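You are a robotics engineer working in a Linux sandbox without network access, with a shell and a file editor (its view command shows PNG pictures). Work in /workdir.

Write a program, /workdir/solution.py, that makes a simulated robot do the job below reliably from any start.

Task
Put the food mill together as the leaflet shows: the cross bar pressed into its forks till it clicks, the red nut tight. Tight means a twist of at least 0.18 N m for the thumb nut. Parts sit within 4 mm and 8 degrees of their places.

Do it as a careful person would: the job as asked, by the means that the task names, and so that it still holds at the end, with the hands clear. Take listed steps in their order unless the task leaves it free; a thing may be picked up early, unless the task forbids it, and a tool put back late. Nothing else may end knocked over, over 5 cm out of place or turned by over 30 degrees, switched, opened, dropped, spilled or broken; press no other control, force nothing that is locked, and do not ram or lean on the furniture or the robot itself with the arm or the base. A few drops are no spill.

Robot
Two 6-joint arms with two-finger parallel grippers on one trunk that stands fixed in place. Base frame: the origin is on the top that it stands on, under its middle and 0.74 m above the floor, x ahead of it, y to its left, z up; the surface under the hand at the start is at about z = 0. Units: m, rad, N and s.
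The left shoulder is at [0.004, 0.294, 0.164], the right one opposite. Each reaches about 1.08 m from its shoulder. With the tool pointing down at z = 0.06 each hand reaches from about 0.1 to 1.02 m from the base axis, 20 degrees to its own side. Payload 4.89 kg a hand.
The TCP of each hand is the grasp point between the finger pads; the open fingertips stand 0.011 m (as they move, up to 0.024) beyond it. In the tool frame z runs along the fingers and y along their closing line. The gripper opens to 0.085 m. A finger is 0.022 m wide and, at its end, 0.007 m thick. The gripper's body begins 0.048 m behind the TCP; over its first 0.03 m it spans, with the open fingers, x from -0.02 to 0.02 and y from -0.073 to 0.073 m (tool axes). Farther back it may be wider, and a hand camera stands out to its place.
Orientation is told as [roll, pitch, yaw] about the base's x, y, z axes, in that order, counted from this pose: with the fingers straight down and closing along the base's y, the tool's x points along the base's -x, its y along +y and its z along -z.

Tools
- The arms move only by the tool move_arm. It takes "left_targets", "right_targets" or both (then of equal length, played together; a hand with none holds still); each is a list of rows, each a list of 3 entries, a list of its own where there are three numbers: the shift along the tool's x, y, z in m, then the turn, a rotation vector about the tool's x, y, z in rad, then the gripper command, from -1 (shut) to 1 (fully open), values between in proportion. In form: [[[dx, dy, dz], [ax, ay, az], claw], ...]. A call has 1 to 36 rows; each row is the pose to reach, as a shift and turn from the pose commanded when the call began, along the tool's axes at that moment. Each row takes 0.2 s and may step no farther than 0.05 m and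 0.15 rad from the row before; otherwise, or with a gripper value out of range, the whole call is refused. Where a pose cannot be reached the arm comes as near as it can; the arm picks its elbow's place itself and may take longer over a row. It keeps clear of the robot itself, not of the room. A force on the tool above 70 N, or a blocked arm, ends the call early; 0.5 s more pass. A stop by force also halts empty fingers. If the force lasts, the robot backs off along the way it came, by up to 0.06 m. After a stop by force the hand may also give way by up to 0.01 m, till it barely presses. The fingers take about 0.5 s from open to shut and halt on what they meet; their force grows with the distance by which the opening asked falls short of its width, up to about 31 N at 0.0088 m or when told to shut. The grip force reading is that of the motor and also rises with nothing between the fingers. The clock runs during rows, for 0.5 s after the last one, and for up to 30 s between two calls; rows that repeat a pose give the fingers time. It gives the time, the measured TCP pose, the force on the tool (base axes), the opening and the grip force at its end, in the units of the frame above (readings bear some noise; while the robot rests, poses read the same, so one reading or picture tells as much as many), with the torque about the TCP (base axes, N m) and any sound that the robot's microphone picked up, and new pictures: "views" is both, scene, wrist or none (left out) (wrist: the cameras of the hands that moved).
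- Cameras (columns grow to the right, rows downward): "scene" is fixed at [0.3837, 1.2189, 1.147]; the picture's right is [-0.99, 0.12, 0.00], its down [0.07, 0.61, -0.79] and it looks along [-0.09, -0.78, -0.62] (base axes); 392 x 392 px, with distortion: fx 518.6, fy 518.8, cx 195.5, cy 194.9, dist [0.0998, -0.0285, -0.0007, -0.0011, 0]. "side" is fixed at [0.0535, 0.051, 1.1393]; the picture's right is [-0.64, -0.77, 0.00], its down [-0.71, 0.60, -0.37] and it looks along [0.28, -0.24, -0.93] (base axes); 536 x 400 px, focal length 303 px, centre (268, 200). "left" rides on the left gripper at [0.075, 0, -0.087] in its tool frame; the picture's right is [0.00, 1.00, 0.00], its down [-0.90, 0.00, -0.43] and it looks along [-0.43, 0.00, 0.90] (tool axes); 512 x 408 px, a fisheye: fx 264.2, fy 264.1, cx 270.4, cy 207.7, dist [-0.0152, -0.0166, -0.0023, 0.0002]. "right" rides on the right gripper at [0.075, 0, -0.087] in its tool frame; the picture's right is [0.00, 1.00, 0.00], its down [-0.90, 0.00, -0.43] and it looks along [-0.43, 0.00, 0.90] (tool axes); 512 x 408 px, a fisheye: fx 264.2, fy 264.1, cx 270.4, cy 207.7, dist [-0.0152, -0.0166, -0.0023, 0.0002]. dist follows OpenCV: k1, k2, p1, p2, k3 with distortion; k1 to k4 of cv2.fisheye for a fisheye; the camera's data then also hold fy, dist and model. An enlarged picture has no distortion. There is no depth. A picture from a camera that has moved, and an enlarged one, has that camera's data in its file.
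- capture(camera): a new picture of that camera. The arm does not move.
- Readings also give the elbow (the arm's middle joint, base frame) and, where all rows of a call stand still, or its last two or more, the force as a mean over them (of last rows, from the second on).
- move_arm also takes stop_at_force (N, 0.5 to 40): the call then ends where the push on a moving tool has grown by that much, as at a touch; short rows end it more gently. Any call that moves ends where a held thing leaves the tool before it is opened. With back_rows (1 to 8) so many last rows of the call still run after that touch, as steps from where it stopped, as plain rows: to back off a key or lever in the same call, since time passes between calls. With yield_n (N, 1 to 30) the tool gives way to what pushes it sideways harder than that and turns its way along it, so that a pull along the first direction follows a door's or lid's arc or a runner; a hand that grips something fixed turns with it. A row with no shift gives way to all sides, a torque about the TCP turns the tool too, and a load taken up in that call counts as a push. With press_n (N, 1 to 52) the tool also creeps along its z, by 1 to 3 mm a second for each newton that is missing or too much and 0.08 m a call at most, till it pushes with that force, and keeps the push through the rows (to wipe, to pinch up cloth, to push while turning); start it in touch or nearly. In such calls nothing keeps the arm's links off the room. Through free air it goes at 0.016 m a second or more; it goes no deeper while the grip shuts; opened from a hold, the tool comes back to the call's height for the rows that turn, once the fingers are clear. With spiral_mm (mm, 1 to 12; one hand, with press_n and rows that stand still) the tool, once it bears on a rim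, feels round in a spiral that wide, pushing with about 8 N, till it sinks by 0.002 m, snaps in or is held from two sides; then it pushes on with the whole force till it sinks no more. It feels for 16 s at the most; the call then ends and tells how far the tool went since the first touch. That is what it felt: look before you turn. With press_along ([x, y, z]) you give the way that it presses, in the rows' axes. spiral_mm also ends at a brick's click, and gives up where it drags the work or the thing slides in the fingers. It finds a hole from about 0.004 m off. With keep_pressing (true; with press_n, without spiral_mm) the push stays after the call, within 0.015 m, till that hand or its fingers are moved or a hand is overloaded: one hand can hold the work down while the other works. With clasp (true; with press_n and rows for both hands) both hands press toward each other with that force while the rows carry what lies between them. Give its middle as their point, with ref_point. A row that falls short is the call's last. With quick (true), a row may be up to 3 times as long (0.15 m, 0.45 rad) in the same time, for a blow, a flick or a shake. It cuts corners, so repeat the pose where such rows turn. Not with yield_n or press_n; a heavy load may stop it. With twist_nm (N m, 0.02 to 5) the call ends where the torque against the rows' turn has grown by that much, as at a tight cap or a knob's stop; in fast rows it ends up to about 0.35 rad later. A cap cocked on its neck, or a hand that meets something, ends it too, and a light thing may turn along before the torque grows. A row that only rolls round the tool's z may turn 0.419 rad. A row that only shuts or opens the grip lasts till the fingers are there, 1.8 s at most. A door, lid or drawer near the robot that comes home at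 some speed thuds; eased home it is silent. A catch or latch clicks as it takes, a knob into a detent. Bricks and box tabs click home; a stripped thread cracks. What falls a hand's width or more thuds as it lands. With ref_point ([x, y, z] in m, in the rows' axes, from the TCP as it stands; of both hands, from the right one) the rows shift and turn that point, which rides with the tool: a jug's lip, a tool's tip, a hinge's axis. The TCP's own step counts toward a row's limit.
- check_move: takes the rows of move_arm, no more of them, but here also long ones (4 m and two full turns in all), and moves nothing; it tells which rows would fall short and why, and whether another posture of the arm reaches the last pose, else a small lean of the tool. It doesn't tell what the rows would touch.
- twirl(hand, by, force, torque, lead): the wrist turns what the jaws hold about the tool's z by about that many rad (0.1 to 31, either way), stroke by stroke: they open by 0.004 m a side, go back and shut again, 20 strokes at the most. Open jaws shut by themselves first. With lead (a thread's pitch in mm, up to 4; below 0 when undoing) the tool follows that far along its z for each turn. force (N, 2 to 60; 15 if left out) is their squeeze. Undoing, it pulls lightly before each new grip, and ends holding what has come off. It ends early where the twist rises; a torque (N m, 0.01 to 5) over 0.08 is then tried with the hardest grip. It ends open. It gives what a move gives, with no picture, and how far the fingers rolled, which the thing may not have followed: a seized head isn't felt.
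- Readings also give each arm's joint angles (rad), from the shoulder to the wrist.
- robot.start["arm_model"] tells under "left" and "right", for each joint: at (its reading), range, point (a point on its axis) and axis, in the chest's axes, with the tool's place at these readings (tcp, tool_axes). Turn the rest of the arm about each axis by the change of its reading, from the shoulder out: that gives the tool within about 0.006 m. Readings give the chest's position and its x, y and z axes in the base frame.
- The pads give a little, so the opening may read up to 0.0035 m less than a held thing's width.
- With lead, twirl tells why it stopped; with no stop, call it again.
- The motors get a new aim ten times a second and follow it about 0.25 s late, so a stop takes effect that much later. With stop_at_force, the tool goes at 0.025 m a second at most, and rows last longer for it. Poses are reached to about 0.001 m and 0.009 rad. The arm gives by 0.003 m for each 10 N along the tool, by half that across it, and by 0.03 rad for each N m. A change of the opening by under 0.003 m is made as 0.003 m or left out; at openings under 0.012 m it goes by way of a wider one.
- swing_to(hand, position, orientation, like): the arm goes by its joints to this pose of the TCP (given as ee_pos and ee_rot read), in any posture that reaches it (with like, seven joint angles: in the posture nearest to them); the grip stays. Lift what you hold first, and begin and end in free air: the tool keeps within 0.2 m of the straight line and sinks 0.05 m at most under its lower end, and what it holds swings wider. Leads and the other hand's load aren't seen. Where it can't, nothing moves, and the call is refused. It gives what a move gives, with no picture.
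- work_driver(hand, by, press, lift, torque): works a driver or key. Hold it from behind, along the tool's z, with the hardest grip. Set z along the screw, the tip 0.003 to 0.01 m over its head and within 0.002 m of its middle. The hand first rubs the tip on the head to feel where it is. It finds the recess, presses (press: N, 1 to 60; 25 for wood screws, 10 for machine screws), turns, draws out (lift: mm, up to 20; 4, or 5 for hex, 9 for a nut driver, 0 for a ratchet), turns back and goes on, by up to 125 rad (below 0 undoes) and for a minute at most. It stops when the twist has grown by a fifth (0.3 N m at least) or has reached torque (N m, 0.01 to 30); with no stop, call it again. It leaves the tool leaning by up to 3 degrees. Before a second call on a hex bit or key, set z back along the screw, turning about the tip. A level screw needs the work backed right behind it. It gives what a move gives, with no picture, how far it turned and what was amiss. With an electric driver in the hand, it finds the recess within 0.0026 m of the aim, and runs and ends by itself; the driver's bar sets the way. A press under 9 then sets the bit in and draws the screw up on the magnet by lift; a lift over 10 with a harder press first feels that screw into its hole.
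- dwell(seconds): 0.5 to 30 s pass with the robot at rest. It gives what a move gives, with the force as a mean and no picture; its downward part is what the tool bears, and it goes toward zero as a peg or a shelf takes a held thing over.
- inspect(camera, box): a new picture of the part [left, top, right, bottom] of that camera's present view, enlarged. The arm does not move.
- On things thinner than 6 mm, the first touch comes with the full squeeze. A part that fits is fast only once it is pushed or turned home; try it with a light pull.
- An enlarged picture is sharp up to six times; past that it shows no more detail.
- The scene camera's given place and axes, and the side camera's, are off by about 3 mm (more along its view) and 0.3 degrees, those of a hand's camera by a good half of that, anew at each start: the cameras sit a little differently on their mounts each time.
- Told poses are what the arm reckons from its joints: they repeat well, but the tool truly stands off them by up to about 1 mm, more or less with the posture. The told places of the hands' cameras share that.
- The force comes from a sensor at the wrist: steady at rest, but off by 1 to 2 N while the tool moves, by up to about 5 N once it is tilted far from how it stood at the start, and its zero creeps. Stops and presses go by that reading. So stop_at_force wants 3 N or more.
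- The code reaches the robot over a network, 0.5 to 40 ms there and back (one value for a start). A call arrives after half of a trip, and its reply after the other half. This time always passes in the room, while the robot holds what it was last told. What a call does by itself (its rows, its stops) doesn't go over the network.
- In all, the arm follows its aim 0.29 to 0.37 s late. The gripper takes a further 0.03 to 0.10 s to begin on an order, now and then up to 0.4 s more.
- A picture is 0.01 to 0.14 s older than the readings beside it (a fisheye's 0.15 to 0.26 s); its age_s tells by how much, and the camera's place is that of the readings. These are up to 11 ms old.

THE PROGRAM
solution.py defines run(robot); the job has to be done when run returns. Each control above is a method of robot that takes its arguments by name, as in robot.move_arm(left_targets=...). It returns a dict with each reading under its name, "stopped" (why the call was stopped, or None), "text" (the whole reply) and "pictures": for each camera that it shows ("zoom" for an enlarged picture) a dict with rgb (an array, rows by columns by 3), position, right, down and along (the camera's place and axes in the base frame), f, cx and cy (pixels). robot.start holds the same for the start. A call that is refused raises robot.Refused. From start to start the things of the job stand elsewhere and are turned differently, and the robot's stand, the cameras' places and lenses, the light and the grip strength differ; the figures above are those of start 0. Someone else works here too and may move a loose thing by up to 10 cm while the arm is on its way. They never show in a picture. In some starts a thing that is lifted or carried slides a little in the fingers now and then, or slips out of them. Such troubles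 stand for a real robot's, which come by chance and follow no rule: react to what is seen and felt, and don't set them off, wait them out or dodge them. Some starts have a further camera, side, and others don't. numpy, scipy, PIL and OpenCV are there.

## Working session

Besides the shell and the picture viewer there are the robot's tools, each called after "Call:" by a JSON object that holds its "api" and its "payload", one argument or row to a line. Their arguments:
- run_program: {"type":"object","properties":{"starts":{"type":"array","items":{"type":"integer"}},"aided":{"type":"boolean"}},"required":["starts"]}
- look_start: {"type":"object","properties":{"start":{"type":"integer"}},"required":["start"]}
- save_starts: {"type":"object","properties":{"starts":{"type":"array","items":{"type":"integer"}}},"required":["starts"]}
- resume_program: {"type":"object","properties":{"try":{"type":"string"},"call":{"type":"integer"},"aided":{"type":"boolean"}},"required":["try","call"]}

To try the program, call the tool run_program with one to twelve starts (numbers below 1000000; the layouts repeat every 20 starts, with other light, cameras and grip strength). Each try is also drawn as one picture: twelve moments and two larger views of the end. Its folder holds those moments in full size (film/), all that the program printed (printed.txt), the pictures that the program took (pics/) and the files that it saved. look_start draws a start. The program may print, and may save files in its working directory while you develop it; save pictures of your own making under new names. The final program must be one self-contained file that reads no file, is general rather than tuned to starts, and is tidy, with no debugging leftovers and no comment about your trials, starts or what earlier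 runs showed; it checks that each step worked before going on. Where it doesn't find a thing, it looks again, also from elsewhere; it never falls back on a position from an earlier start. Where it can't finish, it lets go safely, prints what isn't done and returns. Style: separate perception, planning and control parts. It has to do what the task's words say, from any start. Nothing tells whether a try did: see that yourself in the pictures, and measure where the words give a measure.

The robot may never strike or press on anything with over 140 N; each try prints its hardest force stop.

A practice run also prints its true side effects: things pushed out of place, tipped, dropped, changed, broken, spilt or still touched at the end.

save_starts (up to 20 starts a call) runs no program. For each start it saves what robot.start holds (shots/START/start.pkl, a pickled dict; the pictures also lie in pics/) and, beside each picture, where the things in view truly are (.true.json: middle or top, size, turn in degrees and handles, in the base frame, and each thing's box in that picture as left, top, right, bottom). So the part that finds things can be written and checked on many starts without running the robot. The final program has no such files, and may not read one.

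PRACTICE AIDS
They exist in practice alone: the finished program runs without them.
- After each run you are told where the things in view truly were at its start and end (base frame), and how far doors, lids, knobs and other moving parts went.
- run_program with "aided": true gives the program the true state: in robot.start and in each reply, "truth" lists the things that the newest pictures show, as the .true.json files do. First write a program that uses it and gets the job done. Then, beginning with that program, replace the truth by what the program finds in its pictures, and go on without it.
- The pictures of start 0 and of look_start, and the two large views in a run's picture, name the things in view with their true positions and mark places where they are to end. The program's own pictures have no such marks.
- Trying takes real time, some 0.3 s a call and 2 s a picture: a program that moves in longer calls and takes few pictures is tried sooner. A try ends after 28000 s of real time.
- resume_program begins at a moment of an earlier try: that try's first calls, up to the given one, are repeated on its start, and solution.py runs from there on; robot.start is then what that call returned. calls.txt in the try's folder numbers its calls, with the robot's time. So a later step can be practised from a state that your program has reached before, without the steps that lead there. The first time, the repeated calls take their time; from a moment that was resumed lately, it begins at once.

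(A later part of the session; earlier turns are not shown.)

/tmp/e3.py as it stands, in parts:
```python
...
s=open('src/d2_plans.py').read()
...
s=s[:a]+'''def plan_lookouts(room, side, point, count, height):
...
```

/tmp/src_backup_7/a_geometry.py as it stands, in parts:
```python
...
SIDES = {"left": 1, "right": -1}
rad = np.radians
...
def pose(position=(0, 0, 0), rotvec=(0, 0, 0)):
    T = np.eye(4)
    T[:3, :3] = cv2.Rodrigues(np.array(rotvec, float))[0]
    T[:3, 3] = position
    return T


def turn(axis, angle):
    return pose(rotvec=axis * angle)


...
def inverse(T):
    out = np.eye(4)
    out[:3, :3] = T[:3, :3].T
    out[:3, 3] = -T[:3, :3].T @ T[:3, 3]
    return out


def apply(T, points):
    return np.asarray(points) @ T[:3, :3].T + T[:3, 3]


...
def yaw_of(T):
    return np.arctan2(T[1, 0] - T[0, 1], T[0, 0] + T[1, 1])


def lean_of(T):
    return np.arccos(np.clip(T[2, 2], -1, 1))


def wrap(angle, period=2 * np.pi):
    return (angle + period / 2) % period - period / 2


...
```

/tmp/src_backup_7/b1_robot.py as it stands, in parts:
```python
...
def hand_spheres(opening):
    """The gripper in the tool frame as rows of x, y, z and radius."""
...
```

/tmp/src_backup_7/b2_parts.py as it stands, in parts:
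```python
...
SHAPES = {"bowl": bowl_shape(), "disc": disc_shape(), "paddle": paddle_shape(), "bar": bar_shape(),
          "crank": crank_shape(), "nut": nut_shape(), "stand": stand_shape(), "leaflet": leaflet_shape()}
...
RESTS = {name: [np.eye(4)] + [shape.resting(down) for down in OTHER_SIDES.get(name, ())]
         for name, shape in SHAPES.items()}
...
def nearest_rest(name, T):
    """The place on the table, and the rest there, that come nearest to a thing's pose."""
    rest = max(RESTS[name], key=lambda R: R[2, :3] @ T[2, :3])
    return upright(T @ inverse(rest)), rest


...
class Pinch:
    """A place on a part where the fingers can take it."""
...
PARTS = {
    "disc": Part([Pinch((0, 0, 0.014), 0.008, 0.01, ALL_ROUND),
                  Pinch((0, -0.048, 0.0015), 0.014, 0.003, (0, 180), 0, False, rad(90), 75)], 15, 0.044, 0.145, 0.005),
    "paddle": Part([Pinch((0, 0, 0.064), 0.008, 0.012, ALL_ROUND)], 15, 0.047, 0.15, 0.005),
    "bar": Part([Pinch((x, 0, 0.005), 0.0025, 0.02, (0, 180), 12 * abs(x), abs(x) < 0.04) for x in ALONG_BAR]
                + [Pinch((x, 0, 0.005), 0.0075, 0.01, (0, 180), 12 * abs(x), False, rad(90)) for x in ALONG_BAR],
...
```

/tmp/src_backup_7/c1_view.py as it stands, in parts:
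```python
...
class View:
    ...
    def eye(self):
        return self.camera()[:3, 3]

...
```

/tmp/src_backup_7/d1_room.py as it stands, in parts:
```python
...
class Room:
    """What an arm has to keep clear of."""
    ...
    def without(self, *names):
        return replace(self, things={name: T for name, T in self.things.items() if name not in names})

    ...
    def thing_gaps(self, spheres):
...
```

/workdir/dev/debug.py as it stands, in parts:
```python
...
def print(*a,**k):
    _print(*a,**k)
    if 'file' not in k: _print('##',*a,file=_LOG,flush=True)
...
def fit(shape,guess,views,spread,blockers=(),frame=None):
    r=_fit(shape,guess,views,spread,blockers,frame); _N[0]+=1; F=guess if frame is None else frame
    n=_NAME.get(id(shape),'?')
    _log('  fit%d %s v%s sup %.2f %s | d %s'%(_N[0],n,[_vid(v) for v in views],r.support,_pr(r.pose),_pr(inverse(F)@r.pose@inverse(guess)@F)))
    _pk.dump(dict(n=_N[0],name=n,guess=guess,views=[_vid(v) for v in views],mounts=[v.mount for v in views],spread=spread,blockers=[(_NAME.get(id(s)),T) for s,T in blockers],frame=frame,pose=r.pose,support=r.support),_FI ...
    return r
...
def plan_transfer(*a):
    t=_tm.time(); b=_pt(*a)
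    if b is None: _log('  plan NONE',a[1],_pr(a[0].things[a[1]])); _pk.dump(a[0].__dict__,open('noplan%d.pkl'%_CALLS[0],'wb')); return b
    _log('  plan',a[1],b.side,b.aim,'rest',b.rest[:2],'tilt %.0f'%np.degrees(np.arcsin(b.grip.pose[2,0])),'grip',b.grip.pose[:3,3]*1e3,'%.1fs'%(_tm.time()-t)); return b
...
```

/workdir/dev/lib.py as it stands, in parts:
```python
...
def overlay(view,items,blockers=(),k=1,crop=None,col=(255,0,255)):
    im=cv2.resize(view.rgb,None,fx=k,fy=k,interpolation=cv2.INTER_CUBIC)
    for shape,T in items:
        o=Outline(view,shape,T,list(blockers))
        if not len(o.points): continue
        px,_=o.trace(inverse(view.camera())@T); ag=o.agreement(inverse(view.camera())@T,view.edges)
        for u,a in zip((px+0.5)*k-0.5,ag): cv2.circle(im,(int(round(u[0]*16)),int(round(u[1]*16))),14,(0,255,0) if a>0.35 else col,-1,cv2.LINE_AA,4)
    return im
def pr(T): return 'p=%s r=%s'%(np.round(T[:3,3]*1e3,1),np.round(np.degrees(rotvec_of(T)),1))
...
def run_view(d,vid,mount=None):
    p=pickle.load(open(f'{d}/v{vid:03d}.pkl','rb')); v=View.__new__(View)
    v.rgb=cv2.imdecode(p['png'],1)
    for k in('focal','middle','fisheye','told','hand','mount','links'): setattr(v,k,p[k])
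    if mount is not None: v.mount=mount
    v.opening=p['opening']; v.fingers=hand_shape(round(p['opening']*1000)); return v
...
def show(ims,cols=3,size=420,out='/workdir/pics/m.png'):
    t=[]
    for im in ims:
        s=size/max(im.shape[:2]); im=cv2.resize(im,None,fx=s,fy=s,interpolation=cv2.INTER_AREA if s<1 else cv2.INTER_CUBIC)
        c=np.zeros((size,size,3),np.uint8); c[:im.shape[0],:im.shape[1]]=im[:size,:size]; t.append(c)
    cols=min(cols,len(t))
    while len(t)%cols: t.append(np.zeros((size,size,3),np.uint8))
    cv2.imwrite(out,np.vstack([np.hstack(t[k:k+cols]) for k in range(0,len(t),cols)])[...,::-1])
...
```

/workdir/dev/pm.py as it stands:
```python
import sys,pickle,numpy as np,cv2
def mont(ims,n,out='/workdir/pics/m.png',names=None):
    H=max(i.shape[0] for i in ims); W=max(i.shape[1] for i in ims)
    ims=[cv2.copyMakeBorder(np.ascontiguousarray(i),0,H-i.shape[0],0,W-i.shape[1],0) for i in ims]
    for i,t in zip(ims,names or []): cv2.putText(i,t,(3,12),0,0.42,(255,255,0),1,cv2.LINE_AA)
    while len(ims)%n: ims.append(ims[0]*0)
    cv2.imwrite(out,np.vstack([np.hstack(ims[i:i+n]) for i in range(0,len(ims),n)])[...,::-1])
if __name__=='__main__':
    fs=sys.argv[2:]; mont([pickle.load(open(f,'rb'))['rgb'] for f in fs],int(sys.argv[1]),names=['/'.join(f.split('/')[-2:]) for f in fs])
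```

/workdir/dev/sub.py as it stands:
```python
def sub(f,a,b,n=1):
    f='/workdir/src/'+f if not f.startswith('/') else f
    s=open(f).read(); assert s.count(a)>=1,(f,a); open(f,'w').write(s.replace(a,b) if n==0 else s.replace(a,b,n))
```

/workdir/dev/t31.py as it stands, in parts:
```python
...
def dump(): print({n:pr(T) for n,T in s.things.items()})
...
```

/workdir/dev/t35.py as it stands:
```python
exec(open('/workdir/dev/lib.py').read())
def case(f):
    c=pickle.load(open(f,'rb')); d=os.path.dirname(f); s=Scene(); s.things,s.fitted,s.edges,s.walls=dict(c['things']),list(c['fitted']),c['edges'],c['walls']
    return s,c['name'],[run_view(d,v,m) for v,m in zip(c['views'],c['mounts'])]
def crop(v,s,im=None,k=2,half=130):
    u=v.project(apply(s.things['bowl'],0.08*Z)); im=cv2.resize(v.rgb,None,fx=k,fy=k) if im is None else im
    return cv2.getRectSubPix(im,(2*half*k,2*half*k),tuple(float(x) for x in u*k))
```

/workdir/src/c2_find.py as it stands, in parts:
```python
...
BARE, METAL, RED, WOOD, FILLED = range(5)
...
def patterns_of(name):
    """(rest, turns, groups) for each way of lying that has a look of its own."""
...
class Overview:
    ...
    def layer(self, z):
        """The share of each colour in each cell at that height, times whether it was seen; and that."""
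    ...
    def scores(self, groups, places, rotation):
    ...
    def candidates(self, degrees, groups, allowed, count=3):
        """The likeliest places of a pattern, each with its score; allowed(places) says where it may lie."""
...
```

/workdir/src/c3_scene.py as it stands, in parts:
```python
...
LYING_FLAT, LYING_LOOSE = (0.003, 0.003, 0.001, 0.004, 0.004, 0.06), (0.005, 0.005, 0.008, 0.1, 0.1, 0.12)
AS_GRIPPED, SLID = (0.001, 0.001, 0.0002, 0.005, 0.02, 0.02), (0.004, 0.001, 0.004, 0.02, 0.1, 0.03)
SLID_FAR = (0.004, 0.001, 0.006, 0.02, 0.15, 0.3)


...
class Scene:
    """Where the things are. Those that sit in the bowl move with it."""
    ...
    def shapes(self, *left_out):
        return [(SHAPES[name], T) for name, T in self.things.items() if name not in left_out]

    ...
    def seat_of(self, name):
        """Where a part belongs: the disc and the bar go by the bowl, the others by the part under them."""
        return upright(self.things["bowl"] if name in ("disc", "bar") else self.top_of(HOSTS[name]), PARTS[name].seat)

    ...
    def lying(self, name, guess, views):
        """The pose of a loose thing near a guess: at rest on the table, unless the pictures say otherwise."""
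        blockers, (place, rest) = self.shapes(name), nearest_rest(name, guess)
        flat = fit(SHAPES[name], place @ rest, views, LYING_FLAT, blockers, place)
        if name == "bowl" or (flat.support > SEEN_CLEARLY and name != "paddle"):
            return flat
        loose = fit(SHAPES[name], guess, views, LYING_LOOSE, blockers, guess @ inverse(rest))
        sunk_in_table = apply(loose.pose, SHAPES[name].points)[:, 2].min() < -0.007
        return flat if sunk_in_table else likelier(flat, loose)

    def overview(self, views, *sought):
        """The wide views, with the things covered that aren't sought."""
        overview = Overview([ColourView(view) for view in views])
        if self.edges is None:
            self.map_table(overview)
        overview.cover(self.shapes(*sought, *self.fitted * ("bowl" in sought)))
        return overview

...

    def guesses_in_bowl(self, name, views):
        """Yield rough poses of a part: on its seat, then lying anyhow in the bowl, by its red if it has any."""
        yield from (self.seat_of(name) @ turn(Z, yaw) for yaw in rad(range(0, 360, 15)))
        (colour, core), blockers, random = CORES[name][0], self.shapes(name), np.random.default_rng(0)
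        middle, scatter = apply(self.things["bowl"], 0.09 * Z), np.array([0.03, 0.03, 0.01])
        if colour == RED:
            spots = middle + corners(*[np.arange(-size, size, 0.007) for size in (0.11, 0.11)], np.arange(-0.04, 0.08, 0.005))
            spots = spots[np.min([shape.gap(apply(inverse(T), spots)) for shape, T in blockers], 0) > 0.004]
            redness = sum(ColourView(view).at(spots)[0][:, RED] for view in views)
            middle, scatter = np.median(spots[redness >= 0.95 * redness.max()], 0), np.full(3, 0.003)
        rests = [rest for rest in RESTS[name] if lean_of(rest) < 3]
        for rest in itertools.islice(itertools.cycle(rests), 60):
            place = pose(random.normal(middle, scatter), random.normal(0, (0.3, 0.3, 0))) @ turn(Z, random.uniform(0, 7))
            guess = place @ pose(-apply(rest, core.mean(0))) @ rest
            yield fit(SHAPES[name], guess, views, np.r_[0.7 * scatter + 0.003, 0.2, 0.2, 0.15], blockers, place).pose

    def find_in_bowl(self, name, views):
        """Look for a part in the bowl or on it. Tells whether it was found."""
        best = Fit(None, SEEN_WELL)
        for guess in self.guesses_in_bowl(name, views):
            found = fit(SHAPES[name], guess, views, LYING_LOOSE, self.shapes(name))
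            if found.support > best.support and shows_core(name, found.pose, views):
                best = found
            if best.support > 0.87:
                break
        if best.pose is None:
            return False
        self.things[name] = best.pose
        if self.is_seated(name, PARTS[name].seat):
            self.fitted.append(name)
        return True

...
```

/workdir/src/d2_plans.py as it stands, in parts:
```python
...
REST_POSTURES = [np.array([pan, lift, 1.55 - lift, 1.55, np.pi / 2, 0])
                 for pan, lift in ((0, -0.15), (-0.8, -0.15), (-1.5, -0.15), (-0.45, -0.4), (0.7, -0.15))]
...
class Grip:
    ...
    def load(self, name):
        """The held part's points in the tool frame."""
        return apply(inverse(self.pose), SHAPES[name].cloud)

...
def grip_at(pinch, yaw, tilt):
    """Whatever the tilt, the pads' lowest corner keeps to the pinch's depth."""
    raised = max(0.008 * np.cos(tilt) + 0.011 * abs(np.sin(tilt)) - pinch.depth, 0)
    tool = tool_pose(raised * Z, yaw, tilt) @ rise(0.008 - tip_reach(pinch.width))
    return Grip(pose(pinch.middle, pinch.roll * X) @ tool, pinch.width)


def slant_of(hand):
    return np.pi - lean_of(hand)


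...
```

View /workdir/pics/m.png

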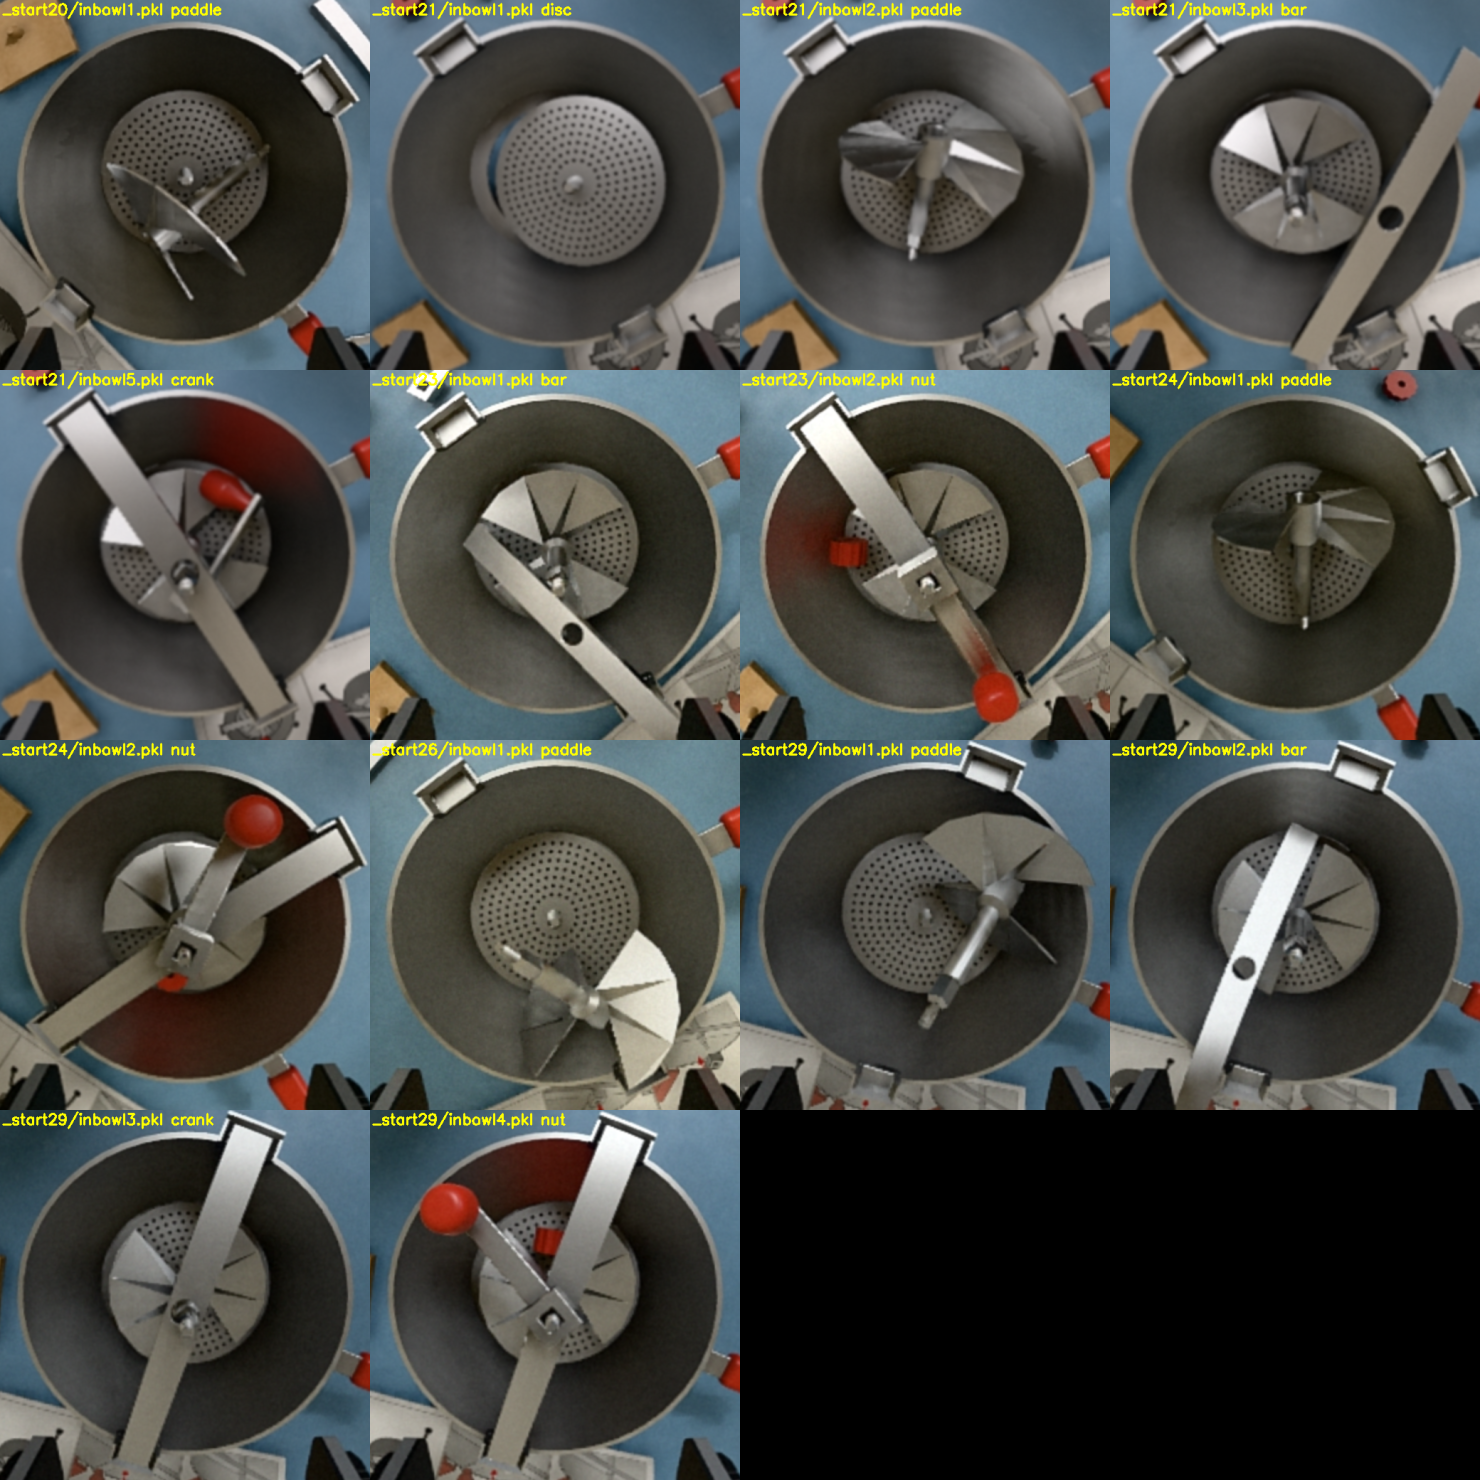

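```bash
cd /workdir && grep -n -B22 -A3 "the disc has moved" runs/045_start23/log.txt | cut -c1-190; grep -n -B8 -A1 "the bar has moved" runs/045_start21/log.txt | cut -c1-190;  grep -n -B32 -A25 "the bar doesn't go in" runs/045_start23/log.txt | cut -c1-210
```

```text
72-  state1 after c35
73-> mount disc
74-  plan disc right fit rest [ 0.  -0.1] tilt 12 grip [ 0.9  3.2 31.8] 2.1s
75-> grasp disc right
76-c36 t113 move r n3  p=[333.3  18.7 229.6] F=[0.2 0.1 0.2] open=23.9 
77-c37 t119 move r n22  p=[ 117.4 -130.7  146.7] F=[ 0.5 -0.6  0.6] open=23.9 
78-c38 t120 move r n6  p=[  83.3 -169.   112.3] F=[ 0.8 -0.7  0.4] open=23.9 
79-  fit43 disc v[12, 13] sup 0.92 p=[  79.7 -188.1    0.2] r=[ 0.  -0.  -1.1] | d p=[1.5 0.1 0.2] r=[ 0.  -0.  -1.4]
80-  fit44 stand v[12] sup 0.95 p=[ 318.2 -213.3   -0.5] r=[ 0.  -0.  82.5] | d p=[-0.  -1.7 -0.5] r=[ 0.  -0.  -0.1]
81-c41 t123 move r n3  p=[  85.5 -168.7  112.2] F=[ 0.4 -0.8  0. ] open=23.9 
82-c42 t126 move r n8 {'stop_at_force': 5} p=[  83.1 -178.1   65.8] F=[ 0.2 -0.6  0.8] open=23.9 
83-  fit45 disc v[14, 15] sup 0.07 p=[  76.9 -185.7    0.1] r=[ 0.  -0.  -0.9] | d p=[-2.8  2.4  0.1] r=[ 0.  -0.   0.2]
84-  fit46 disc v[14, 15] sup 0.10 p=[  78.1 -185.3    0.6] r=[-5.6 -3.4 -2.3] | d p=[-1.6  2.8  0.4] r=[-5.6 -3.4 -1.2]
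85-  fit47 disc v[14, 15] sup 0.94 p=[  79.4 -108.     0.3] r=[-0.   0.  -0.6] | d p=[2.4 4.  0.3] r=[-0.   0.  -0.6]
86-  fit48 disc v[14, 15] sup 0.31 p=[ 67.3 -92.7  -0.1] r=[0.  0.  0.6] | d p=[ 8.3 -4.7 -0.1] r=[0.  0.  0.6]
87-  fit49 disc v[14, 15] sup 0.41 p=[ 66.2 -95.8  -8.9] r=[2.9 6.6 1.4] | d p=[ 7.2 -7.8 -8.9] r=[2.9 6.6 1.4]
88-  fit50 disc v[14, 15] sup 0.47 p=[ 104.1 -126.    26.5] r=[-70.8 150.3 -28.5] | d p=[-10.4  -2.1   0.4] r=[ 0.  -0.1 -3.3]
89-  fit51 disc v[14, 15] sup 0.60 p=[ 101.2 -128.6   18.2] r=[-71.  144.2 -53.2] | d p=[-1.8  1.9 -5.5] r=[ 13.1 -11.2  -3.2]
90-  fit52 disc v[14, 15] sup 0.18 p=[  74.3 -129.    26.3] r=[-46.2 162.5 -31.4] | d p=[-5.3 -2.4  0.3] r=[ 0. -0. -2.]
91-  fit53 disc v[14, 15] sup 0.72 p=[  87.  -125.9   24.9] r=[-54.4 163.6 -30.6] | d p=[-15.3   3.4  -1.3] r=[-2.4 -3.5  2.3]
92-  fit54 disc v[14, 15] sup 0.90 p=[  78.9 -113.7   26. ] r=[-156.   -25.1    8.1] | d p=[ 4.7 -3.3 -0.1] r=[ 0.   0.  -0.5]
93-  fit55 stand v[14] sup 0.96 p=[ 318.6 -212.9   -0.8] r=[ 0. -0. 83.] | d p=[ 0.4 -2.  -0.8] r=[-0.  -0.   0.4]
94:## Trying again: the disc has moved.
95-  state2 after c44
96-> mount disc
97-  plan NONE disc p=[  78.9 -113.7   26. ] r=[-154.3  -32.7    6.5]
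548-  plan bar left fit rest [ 0.  -0.1] tilt -12 grip [-3.3  0.  28.1] 0.6s
549-> grasp bar left
550-c198 t535 move l n3  p=[393.1 139.1 228.7] F=[0.9 0.2 0.1] open=33.9 
551-c199 t540 move l n22  p=[409.4 160.9 221.8] F=[0.7 0.7 0.4] open=33.9 
552-c200 t542 move l n8  p=[414.4 167.6 221.4] F=[0.9 0.4 1.2] open=33.9 
553-  fit348 bar v[62, 63] sup 0.81 p=[435.5 151.3   0. ] r=[  0.    0.  -55.5] | d p=[6.4 0.4 0. ] r=[ 0.   0.  -0.1]
554-  fit349 bowl v[62] sup 0.72 p=[399.5 115.1  -0.7] r=[0.  0.  2.8] | d p=[ 0.3 -0.2 -0.7] r=[ 0.  0. -0.]
555-  fit350 nut v[62] sup 0.90 p=[203.   87.8  -0.3] r=[-0.   0.  -0.3] | d p=[ 0.9  3.  -0.3] r=[-0.   0.  -0.2]
556:## Trying again: the bar has moved.
557-  state9 after c202
404-c156 t423 move r n12 {'press_n': 8, 'spiral_mm': 3} p=[363.9  34.3 177.8] F=[0.2 0.7 5.1] open=20.0 the right tool went since the first touch: [0.0014, -0.0006, -0.007]
405-c157 t424 move r n3  p=[362.8  35.2 190.3] F=[-0.2  0.7 -1.6] open=20.0 
406-> aim
407-c158 t426 move r n4  p=[353.4  -4.3 207. ] F=[-0.2  1.  -1.8] open=20.0 
408-  fit253 bar v[56, 57] sup 0.40 p=[317.4   3.7 178.4] r=[ -0.1  -1.2 170. ] | d p=[-0.   0.3 -0. ] r=[ 0.1  0.2 -2.3]
409-  fit254 bar v[56, 57] sup 0.62 p=[316.6   4.2 186. ] r=[ 17.7  -1.9 168.3] | d p=[-1.1  0.4 -1.4] r=[ 0.1 12.2 -1.3]
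410-  fit255 bowl v[56] sup 0.92 p=[325.4  43.    0.2] r=[  0.1   0.  -12.1] | d p=[0.4 0.3 0. ] r=[-0.   0.   0.1]
411-  fit256 paddle v[56, 58] sup 0.70 p=[326.5  43.3  47.2] r=[-0.8 -0.4 77.7] | d p=[-0.2  0.5  0.1] r=[-0.8  0.  -0.6]
412-c162 t430 move r n4  p=[356.5  35.7 193.1] F=[ 0.2 -0.2 -1.1] open=20.0 
413-c163 t431 move r n26 {'stop_at_force': 4} p=[356.6  36.  186.8] F=[0.1 0.4 0.6] open=20.0 stopped in row 6 (right hand): the force on the tool changed by as much as was asked; the commanded pose now lies on
414-c164 t448 move r n12 {'press_n': 8, 'spiral_mm': 3} p=[356.9  38.6 185.5] F=[ 0.5 -0.4  7.2] open=20.0 the right tool went since the first touch: [0.0, 0.0026, -0.001]
415-c165 t450 move r n3  p=[355.7  38.6 189. ] F=[ 0.   0.1 -1.4] open=20.0 
416-> aim
417-c166 t451 move r n4  p=[348.7  -4.4 207.5] F=[ 0.   0.7 -0.7] open=20.0 
418-  fit257 bar v[59, 60] sup 0.65 p=[316.3   3.6 180.6] r=[  4.1  -0.6 168.4] | d p=[ 0.2 -0.  -0.1] r=[-0.   2.6 -0.1]
419-  fit258 bar v[59, 60] sup 0.65 p=[316.2   3.6 180.6] r=[  5.4  -0.7 168.4] | d p=[-0.  -0.   0.4] r=[ 0.   3.5 -0.1]
420-  fit259 bowl v[59] sup 0.90 p=[325.7  42.9   0.2] r=[  0.   0. -12.] | d p=[ 0.3 -0.1  0. ] r=[-0.  0.  0.]
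421-  fit260 paddle v[59, 61] sup 0.73 p=[326.2  43.   47.3] r=[-0.1  0.1 76.8] | d p=[-0.3  0.5  0.1] r=[ 0.8 -0.1 -1. ]
422-c170 t455 move r n4  p=[357.6  35.1 192.6] F=[ 0.2  0.1 -0.4] open=20.0 
423-c171 t456 move r n26 {'stop_at_force': 4} p=[357.1  35.6 186.7] F=[0.4 0.  0.8] open=20.0 stopped in row 5 (right hand): the force on the tool changed by as much as was asked; the commanded pose now lies on
424-c172 t474 move r n12 {'press_n': 8, 'spiral_mm': 3} p=[359.4  36.4 184.2] F=[-0.4 -0.3  6.8] open=20.0 the right tool went since the first touch: [0.0022, 0.0007, -0.0023]
425-c173 t475 move r n3  p=[358.7  35.9 189.6] F=[ 0.1  0.1 -1.4] open=20.0 
426-> aim
427-c174 t477 move r n4  p=[348.9  -4.2 207.6] F=[ 0.2  0.8 -1.1] open=20.0 
428-  fit261 bar v[62, 63] sup 0.63 p=[316.7   3.5 181.2] r=[  5.5  -0.7 167.9] | d p=[ 0.2 -0.5 -0.1] r=[-0.   3.8 -0.1]
429-  fit262 bar v[62, 63] sup 0.65 p=[318.2   3.2 181.3] r=[  8.4  -0.9 167.8] | d p=[-1.7 -0.5  0.5] r=[0.1 5.8 0. ]
430-  fit263 bowl v[62] sup 0.90 p=[325.8  42.5   0. ] r=[  0.   0. -12.] | d p=[ 0.2 -0.4 -0.1] r=[-0.  0.  0.]
431-  fit264 paddle v[62, 64] sup 0.73 p=[326.1  42.7  47.2] r=[-0.1  0.2 76.3] | d p=[0.  0.3 0.1] r=[ 0.1  0.1 -0.4]
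432-c178 t480 move r n4  p=[356.4  36.  192. ] F=[ 0.2 -0.2 -0.9] open=20.0 
433-c179 t482 move r n26 {'stop_at_force': 4} p=[356.6  35.3 186.1] F=[ 0.4 -0.2  0.2] open=20.0 stopped in row 6 (right hand): the force on the tool changed by as much as was asked; the commanded pose now lies
434-c180 t499 move r n12 {'press_n': 8, 'spiral_mm': 3} p=[355.4  34.9 179. ] F=[ 1.5 -1.1  7.4] open=20.0 the right tool went since the first touch: [-0.0016, -0.0007, -0.0069]
435-c181 t501 move r n3  p=[355.2  34.7 189.4] F=[ 0.8  0.1 -1.4] open=20.0 
436:## Trying again: the bar doesn't go in.
437-> recover bar
438-> free_hands
439-> set_down
440-c182 t510 move r n22  p=[ 483.6 -142.   142.2] F=[ 0.6  0.  -0.8] open=20.0 
441-c183 t512 move r n6  p=[ 444.9 -172.4   63.2] F=[ 0.8 -0.7 -0.5] open=20.0 
442-  fit265 bar v[65, 66] sup 0.49 p=[ 460.6 -199.6   34.6] r=[ -0.1   0.2 -58.9] | d p=[ 0.2 -0.3 -0. ] r=[ 0.  -0.1 -1.1]
443-  fit266 bar v[65, 66] sup 0.77 p=[ 460.2 -200.2   42.2] r=[ -7.3 -12.6 -59.8] | d p=[-1.9 -0.3 -0.1] r=[ 0.  14.   0.2]
444-c186 t514 move r n5  p=[ 447.9 -178.    43.8] F=[ 0.4  0.5 -0.2] open=20.0 
445-c187 t517 move r n10 {'stop_at_force': 4} p=[ 447.3 -176.8   27.9] F=[-0.1  1.1  2.9] open=20.0 
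446-c188 t518 move r n3  p=[ 447.5 -177.    26.8] F=[1.  0.4 0. ] open=34.4 
447-c189 t520 move r n5  p=[ 453.2 -186.7  105.9] F=[ 0.6  0.8 -0.7] open=34.4 
448-> survey bowl bar
449-c190 t525 move r n22  p=[ 489.  -286.9  349.8] F=[ 1.   0.2 -0.7] open=34.4 
450-c191 t528 move l n11  p=[279.3 119.9 399.7] F=[ 0.7  0.8 -1.9] open=85.1 
451-c193 t532 move l n17  p=[360.3 360.3 420.3] F=[ 0.1 -0.7 -0.7] open=85.1 
452-c195 t537 move l n17  p=[330.6 339.9 419.8] F=[ 0.4  1.4 -1. ] open=85.1 
453-c197 t539 move l n8  p=[487.8 286.4 349.6] F=[-0.6  0.6 -0.9] open=85.1 
454-c198 t542 move r n11  p=[ 279.6 -120.2  400.5] F=[ 1.   0.4 -0.8] open=34.4 
455-c199 t544 move r n3  p=[ 279.6 -120.2  400.4] F=[ 1.   0.6 -0.5] open=85.1 
456-c201 t548 move r n17  p=[ 360.1 -360.   420.1] F=[ 0.9  0.6 -0.3] open=85.1 
457-c203 t552 move r n17  p=[ 330.9 -340.2  419.5] F=[ 0.8  0.3 -0.5] open=85.1 
458-  fit267 bowl v[67, 68, 69, 70, 71, 72] sup 0.83 p=[325.9  41.1  -0. ] r=[ -0.    0.1 -12.2] | d p=[ 0.3 -1.3 -0. ] r=[-0.1  0.1 -0.1]
459-  fit268 stand v[67, 68, 69, 70, 71, 72] sup 0.94 p=[ 316.9 -213.     0.7] r=[ 0.  -0.1 82.8] | d p=[0.1 0.  0.7] r=[-0.  -0.1 -0.2]
460-  fit269 crank v[67, 68, 69, 70, 71, 72] sup 0.75 p=[151.8  63.5  -0.4] r=[-0.1  0.   8.9] | d p=[ 0.1  0.2 -0.4] r=[-0.1  0.   0.1]
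461-  fit270 crank v[67, 68, 69, 70, 71, 72] sup 0.75 p=[151.8  62.8   0.2] r=[-1.8  1.2  9.2] | d p=[-0.  -0.5  0.5] r=[-1.7  1.3  0.4]
```

```bash
cd /workdir && cat > dev/t36.py <<'EOF'
exec(open('/workdir/dev/lib.py').read())
d='runs/045_start23'; st=pickle.load(open(d+'/state1.pkl','rb')); s=Scene(); s.things,s.fitted,s.edges,s.walls=st['things'],st['fitted'],st['edges'],st['walls']
vs=[run_view(d,k) for k in (14,15)]
ov=s.overview(vs[:1],'disc'); ov.crop(s.edges)
for rest,deg,groups in patterns_of('disc'):
    for sc,pl in ov.candidates(deg,groups,lambda p:np.ones(len(p),bool)): print('%.0f'%np.degrees(lean_of(rest)),'%.2f'%sc,pr(pl))
rest,deg,groups=next(patterns_of('disc'))
print('at truth',ov.scores(groups,np.array([[0.0794,-0.108]]),np.eye(3)))
for g in groups: print(ov.scores([g],np.array([[0.0794,-0.108]]),np.eye(3)))
L=ov.layer(0); im=(np.dstack([L[...,METAL],L[...,-1]*0.3,L[...,BARE]])*255).astype(np.uint8)[20:140,240:360]
cv=ov.views[0]
show([vs[0].rgb,vs[1].rgb,im,(cv.colours[...,:3]*255).astype(np.uint8)[...,[1,2,0]]],2,500)
EOF
OMP_NUM_THREADS=1 python dev/t36.py
```

```text
0 0.33 p=[  77. -112.    0.] r=[0. 0. 0.]
0 0.16 p=[ 59. -88.   0.] r=[0. 0. 0.]
157 0.62 p=[ 105.9 -139.2    0. ] r=[  -0.   -0. -115.]
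157 0.60 p=[  75.4 -138.6    0. ] r=[  -0.   -0. -135.]
157 0.52 p=[  71.1 -108.4    0. ] r=[ 0.  0. 30.]
at truth [0.2816]
[0.7854]
[0.5562]
[0.6446]
```

View /workdir/pics/m.png

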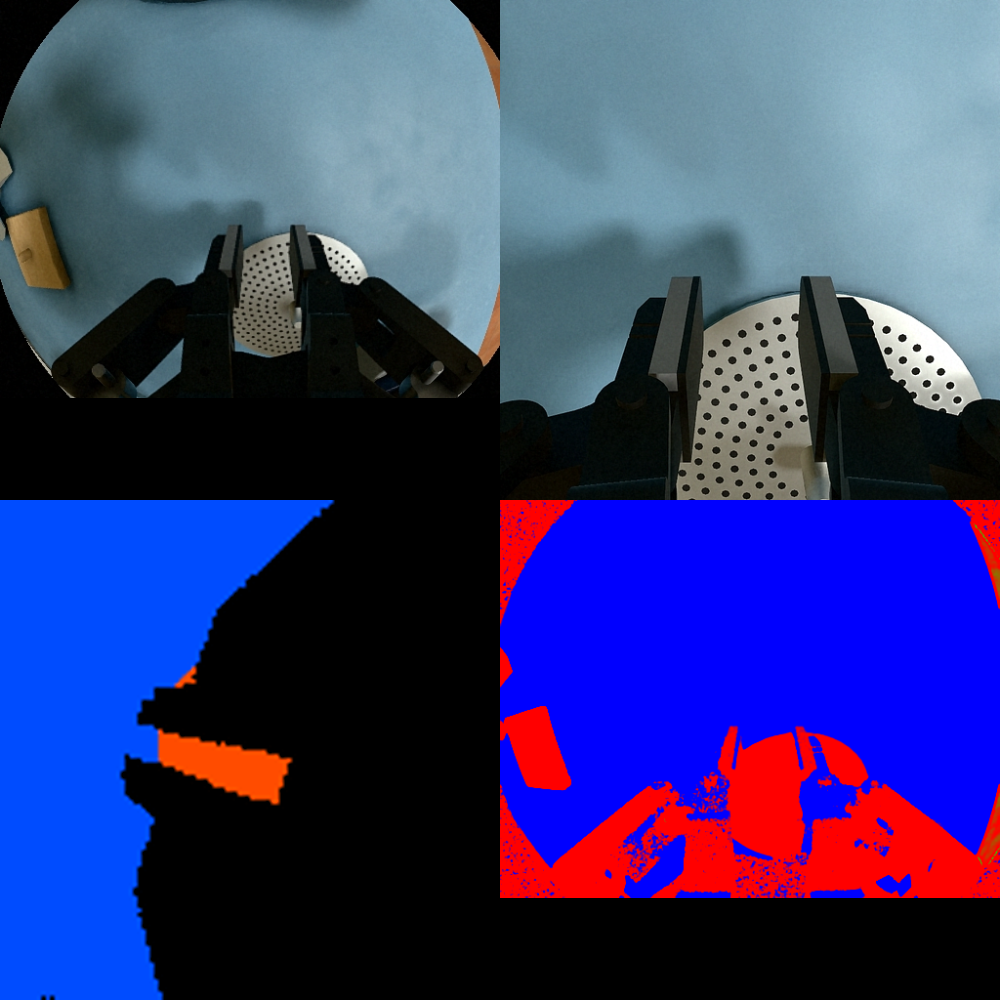

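```bash
cd /workdir && cat > dev/t37.py <<'EOF'
exec(open('/workdir/dev/t35.py').read())
s,n,vs=case('runs/045_start23/inbowl3.pkl'); B=s.things['bowl']
N=pose((0.2821,0.0102,0.0602),rad(np.array([39.2,90.3,-46.7])))
L=inverse(B)@N; print('nut centre in bowl',apply(L,(0,0,0.008))*1e3,'axis',L[:3,2]); a0=np.arctan2(*apply(L,(0,0,0.008))[1::-1])
print('crank yaw in bowl',np.degrees(wrap(yaw_of(s.things['crank'])-yaw_of(B)))+90)
for az in range(0,180,15):
    T=B@turn(Z,rad(az)-a0)@L
    room=Room(dict(s.things)|{'nut':T},s.walls,{k:REST_POSTURES[0] for k in SIDES},{k:0.085 for k in SIDES})
    b=plan_transfer(room,'nut',s.seat_of('nut'),[])
    # best clearance of the hand alone over a finer set of grips
    best=(-1,)
    p=PARTS['nut'].pinches[0]
    for yaw in rad(range(0,360,10)):
        for tilt in rad(range(-180,180,8)):
            g=grip_at(p,yaw,tilt); H=T@g.pose
            if H[2,2]>-0.6: continue
            sp=hand_spheres(0.034); W=np.c_[apply(H,sp[:,:3]),sp[:,3]][None]
            gap=room.without('nut').thing_gaps(W)[0]
            if gap>best[0]: best=(gap,np.degrees(slant_of(H)))
    print(az,b and b.aim,'best gap %.1f slant %.0f'%(best[0]*1e3,best[1]))
EOF
OMP_NUM_THREADS=1 python dev/t37.py
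```

```text
nut centre in bowl [-30.9323 -46.2604  59.9584] axis [ 0.7388 -0.6691 -0.0807]
crank yaw in bowl -1.8853957511424966
0 None best gap -7.2 slant 38
15 None best gap -6.5 slant 29
30 None best gap -6.7 slant 53
45 None best gap -4.5 slant 52
60 None best gap -4.5 slant 52
75 None best gap -4.7 slant 52
90 None best gap -8.0 slant 26
105 None best gap -6.5 slant 29
120 None best gap -4.7 slant 52
135 None best gap -4.5 slant 52
150 None best gap -6.7 slant 52
165 None best gap -6.8 slant 53
```

```bash
cd /workdir && cat > dev/t37.py <<'EOF'
exec(open('/workdir/dev/t35.py').read())
s,n,vs=case('runs/045_start23/inbowl3.pkl'); B=s.things['bowl']
N=pose((0.2821,0.0102,0.0602),rad(np.array([39.2,90.3,-46.7])))
L=inverse(B)@N; a0=np.arctan2(*apply(L,(0,0,0.008))[1::-1])
p=Pinch((0,0,0.008),0.008,0.016,(0,),0.5,False,rad(90))
PARTS['nut'].pinches.append(p)
for az in range(0,180,15):
    T=B@turn(Z,rad(az)-a0)@L
    room=Room(dict(s.things)|{'nut':T},s.walls,{k:REST_POSTURES[0] for k in SIDES},{k:0.085 for k in SIDES})
    b=plan_transfer(room,'nut',s.seat_of('nut'),[])
    out=[]
    for depth in (0.008,0.003,-0.002):
        best=(-1,0)
        for tilt in rad(range(-180,180,5)):
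            g=grip_at(replace(p,depth=depth),0,tilt); H=T@g.pose
            if H[2,2]>-0.5: continue
            sp=hand_spheres(0.03); W=np.c_[apply(H,sp[:,:3]),sp[:,3]][None]
            gap=room.without('nut').thing_gaps(W)[0]
            if gap>best[0]: best=(gap,np.degrees(slant_of(H)))
        out.append('gap %.1f slant %.0f'%(best[0]*1e3,best[1]))
    print(az,b and b.aim,out)
EOF
OMP_NUM_THREADS=1 python dev/t37.py
```

```text
0 None ['gap -8.8 slant 58', 'gap -8.8 slant 58', 'gap -7.5 slant 48']
15 None ['gap -8.8 slant 58', 'gap -8.8 slant 58', 'gap -8.5 slant 53']
30 None ['gap -8.8 slant 58', 'gap -8.8 slant 58', 'gap -7.5 slant 48']
45 None ['gap -8.8 slant 58', 'gap -8.8 slant 58', 'gap -8.2 slant 48']
60 None ['gap -8.4 slant 5', 'gap -7.4 slant 5', 'gap -7.5 slant 48']
75 None ['gap -5.4 slant 13', 'gap -6.7 slant 18', 'gap -6.6 slant 13']
90 None ['gap -5.4 slant 13', 'gap -6.7 slant 18', 'gap -6.6 slant 13']
105 None ['gap -5.7 slant 9', 'gap -7.4 slant 5', 'gap -6.6 slant 13']
120 None ['gap -6.5 slant 5', 'gap -7.4 slant 5', 'gap -7.1 slant 9']
135 None ['gap -8.8 slant 58', 'gap -8.8 slant 58', 'gap -8.5 slant 53']
150 None ['gap -8.8 slant 58', 'gap -8.8 slant 58', 'gap -7.5 slant 48']
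165 None ['gap -6.2 slant 5', 'gap -7.4 slant 5', 'gap -7.1 slant 13']
```

```bash
cd /workdir && cat > /tmp/e.py <<'EOF'
exec(open('/workdir/dev/sub.py').read())
s=open('/workdir/src/c3_scene.py').read()
a=s.index('    def guesses_in_bowl'); b=s.index('    def find_in_bowl')
s=s[:a]+'''    def guesses_in_bowl(self, name, views):
        """Yield rough poses of a part: on its seat, then lying anyhow in the bowl, unless the bar shuts it off."""
        yield from (self.seat_of(name) @ turn(Z, yaw) for yaw in rad(range(0, 360, 15)))
        random, middle = np.random.default_rng(0), apply(self.things["bowl"], 0.09 * Z)
        rests = [rest for rest in RESTS[name] if lean_of(rest) < 3 and "bar" not in self.fitted]
        for rest in itertools.islice(itertools.cycle(rests), 80):
            yaw, spin = random.uniform(-np.pi, np.pi, 2)
            place = pose(random.normal(middle, (0.025, 0.025, 0.01)), random.normal(0, (0.3, 0.3, 0))) @ turn(Z, yaw)
            lie = rest @ turn(Z, spin * (name == "paddle"))
            guess = place @ pose(-apply(lie, SHAPES[name].cloud).mean(0)) @ lie
            yield fit(SHAPES[name], guess, views, LYING_ANYHOW, self.shapes(name), place).pose

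'''+s[b:]
open('/workdir/src/c3_scene.py','w').write(s)
sub('c3_scene.py','''SLID_FAR = (0.004, 0.001, 0.006, 0.02, 0.15, 0.3)
''','''SLID_FAR, LYING_ANYHOW = (0.004, 0.001, 0.006, 0.02, 0.15, 0.3), (0.024, 0.024, 0.01, 0.2, 0.2, 0.15)
''')
sub('c3_scene.py','''        blockers, (place, rest) = self.shapes(name), nearest_rest(name, guess)
''','''        blockers, (place, rest) = self.shapes(name), nearest_rest(name, guess)
        if apply(guess, SHAPES[name].points)[:, 2].min() > 0.03:
            return fit(SHAPES[name], guess, views, LYING_LOOSE, blockers, guess @ inverse(rest))
''')
EOF
python /tmp/e.py; cat > dev/t38.py <<'EOF'
exec(open('/workdir/dev/t35.py').read())
for f in sys.argv[1:]:
    s,n,vs=case(f); t=time.time(); res=[]
    for k,g in enumerate(s.guesses_in_bowl(n,vs)):
        r=fit(SHAPES[n],g,vs,LYING_LOOSE,s.shapes(n)); res.append((r.support,k,r.pose))
    res.sort(key=lambda r:-r[0]); best=res[0][2]
    same=lambda T:np.linalg.norm(apply(T,SHAPES[n].centre)-apply(best,SHAPES[n].centre))<0.005 and (abs(T[:3,0]@best[:3,0])>0.98)
    print(f[5:],n,'%.0fs'%(time.time()-t),'best %.2f'%res[0][0],pr(best),'hits',[k for a,k,T in res if same(T)],'others',['%.2f'%a for a,k,T in res if not same(T)][:4],flush=True)
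    pickle.dump(res,open(f[:-4]+'.res','wb'))
EOF
R=runs/045_start; (OMP_NUM_THREADS=1 python dev/t38.py ${R}20/inbowl1.pkl ${R}21/inbowl2.pkl ${R}21/inbowl3.pkl ${R}23/inbowl1.pkl > /tmp/a.txt 2>&1 &  OMP_NUM_THREADS=1 python dev/t38.py ${R}24/inbowl1.pkl ${R}29/inbowl1.pkl ${R}29/inbowl2.pkl ${R}21/inbowl1.pkl > /tmp/b.txt 2>&1; wait); cat /tmp/a.txt /tmp/b.txt
```

```text
Still running in the background as job /tmp/bash_jobs.1000/677771cc78c7 (pid 13512).
```

```bash
cat /tmp/a.txt /tmp/b.txt; cd /workdir; python - <<'EOF'
exec(open('/workdir/dev/t35.py').read())
ims=[]
for f in ('20/inbowl1','21/inbowl2','23/inbowl1','24/inbowl1','29/inbowl1','29/inbowl2'):
    f='runs/045_start'+f; s,n,vs=case(f+'.pkl'); T=pickle.load(open(f+'.res','rb'))[0][2]
    for v in vs[:2]: ims.append(crop(v,s,overlay(v,[(SHAPES[n],T)],s.shapes(n),k=2)))
show(ims,4,370)
EOF
```

```text
045_start20/inbowl1.pkl paddle 147s best 0.62 p=[398.7 -60.6 101.1] r=[-107.3  -67.9   53.7] hits [69, 97] others ['0.51', '0.51', '0.47', '0.47']
045_start21/inbowl2.pkl paddle 149s best 0.73 p=[370.1 140.   95.1] r=[125.9 -67.7  88.2] hits [93] others ['0.58', '0.57', '0.57', '0.52']
045_start21/inbowl3.pkl bar 158s best 0.89 p=[431.4 156.4 114.6] r=[ -1.9  -4.4 124.5] hits [26, 38, 62, 52] others ['0.69', '0.66', '0.62', '0.60']
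045_start23/inbowl1.pkl bar 159s best 0.84 p=[370.4  18.1  95.2] r=[  43.     4.3 -168.4] hits [98, 44] others ['0.74', '0.72', '0.71', '0.70']
045_start24/inbowl1.pkl paddle 135s best 0.65 p=[372.4 -43.3  41. ] r=[-86.9  55.2 -16.3] hits [59] others ['0.60', '0.51', '0.50', '0.49']
045_start29/inbowl1.pkl paddle 147s best 0.76 p=[ 402.3 -164.1  101.9] r=[  77.8 -124.6  -51. ] hits [97] others ['0.62', '0.56', '0.55', '0.55']
045_start29/inbowl2.pkl bar 160s best 0.86 p=[ 463.  -223.3   90. ] r=[-36.6   5.5 166.6] hits [44, 90, 88, 60, 96, 34] others ['0.77', '0.77', '0.77', '0.74']
045_start21/inbowl1.pkl disc 151s best 0.97 p=[409.  126.6  59.8] r=[-168.   -26.3  -16.4] hits [83, 25, 29, 85] others ['0.96', '0.96', '0.96', '0.96']
```

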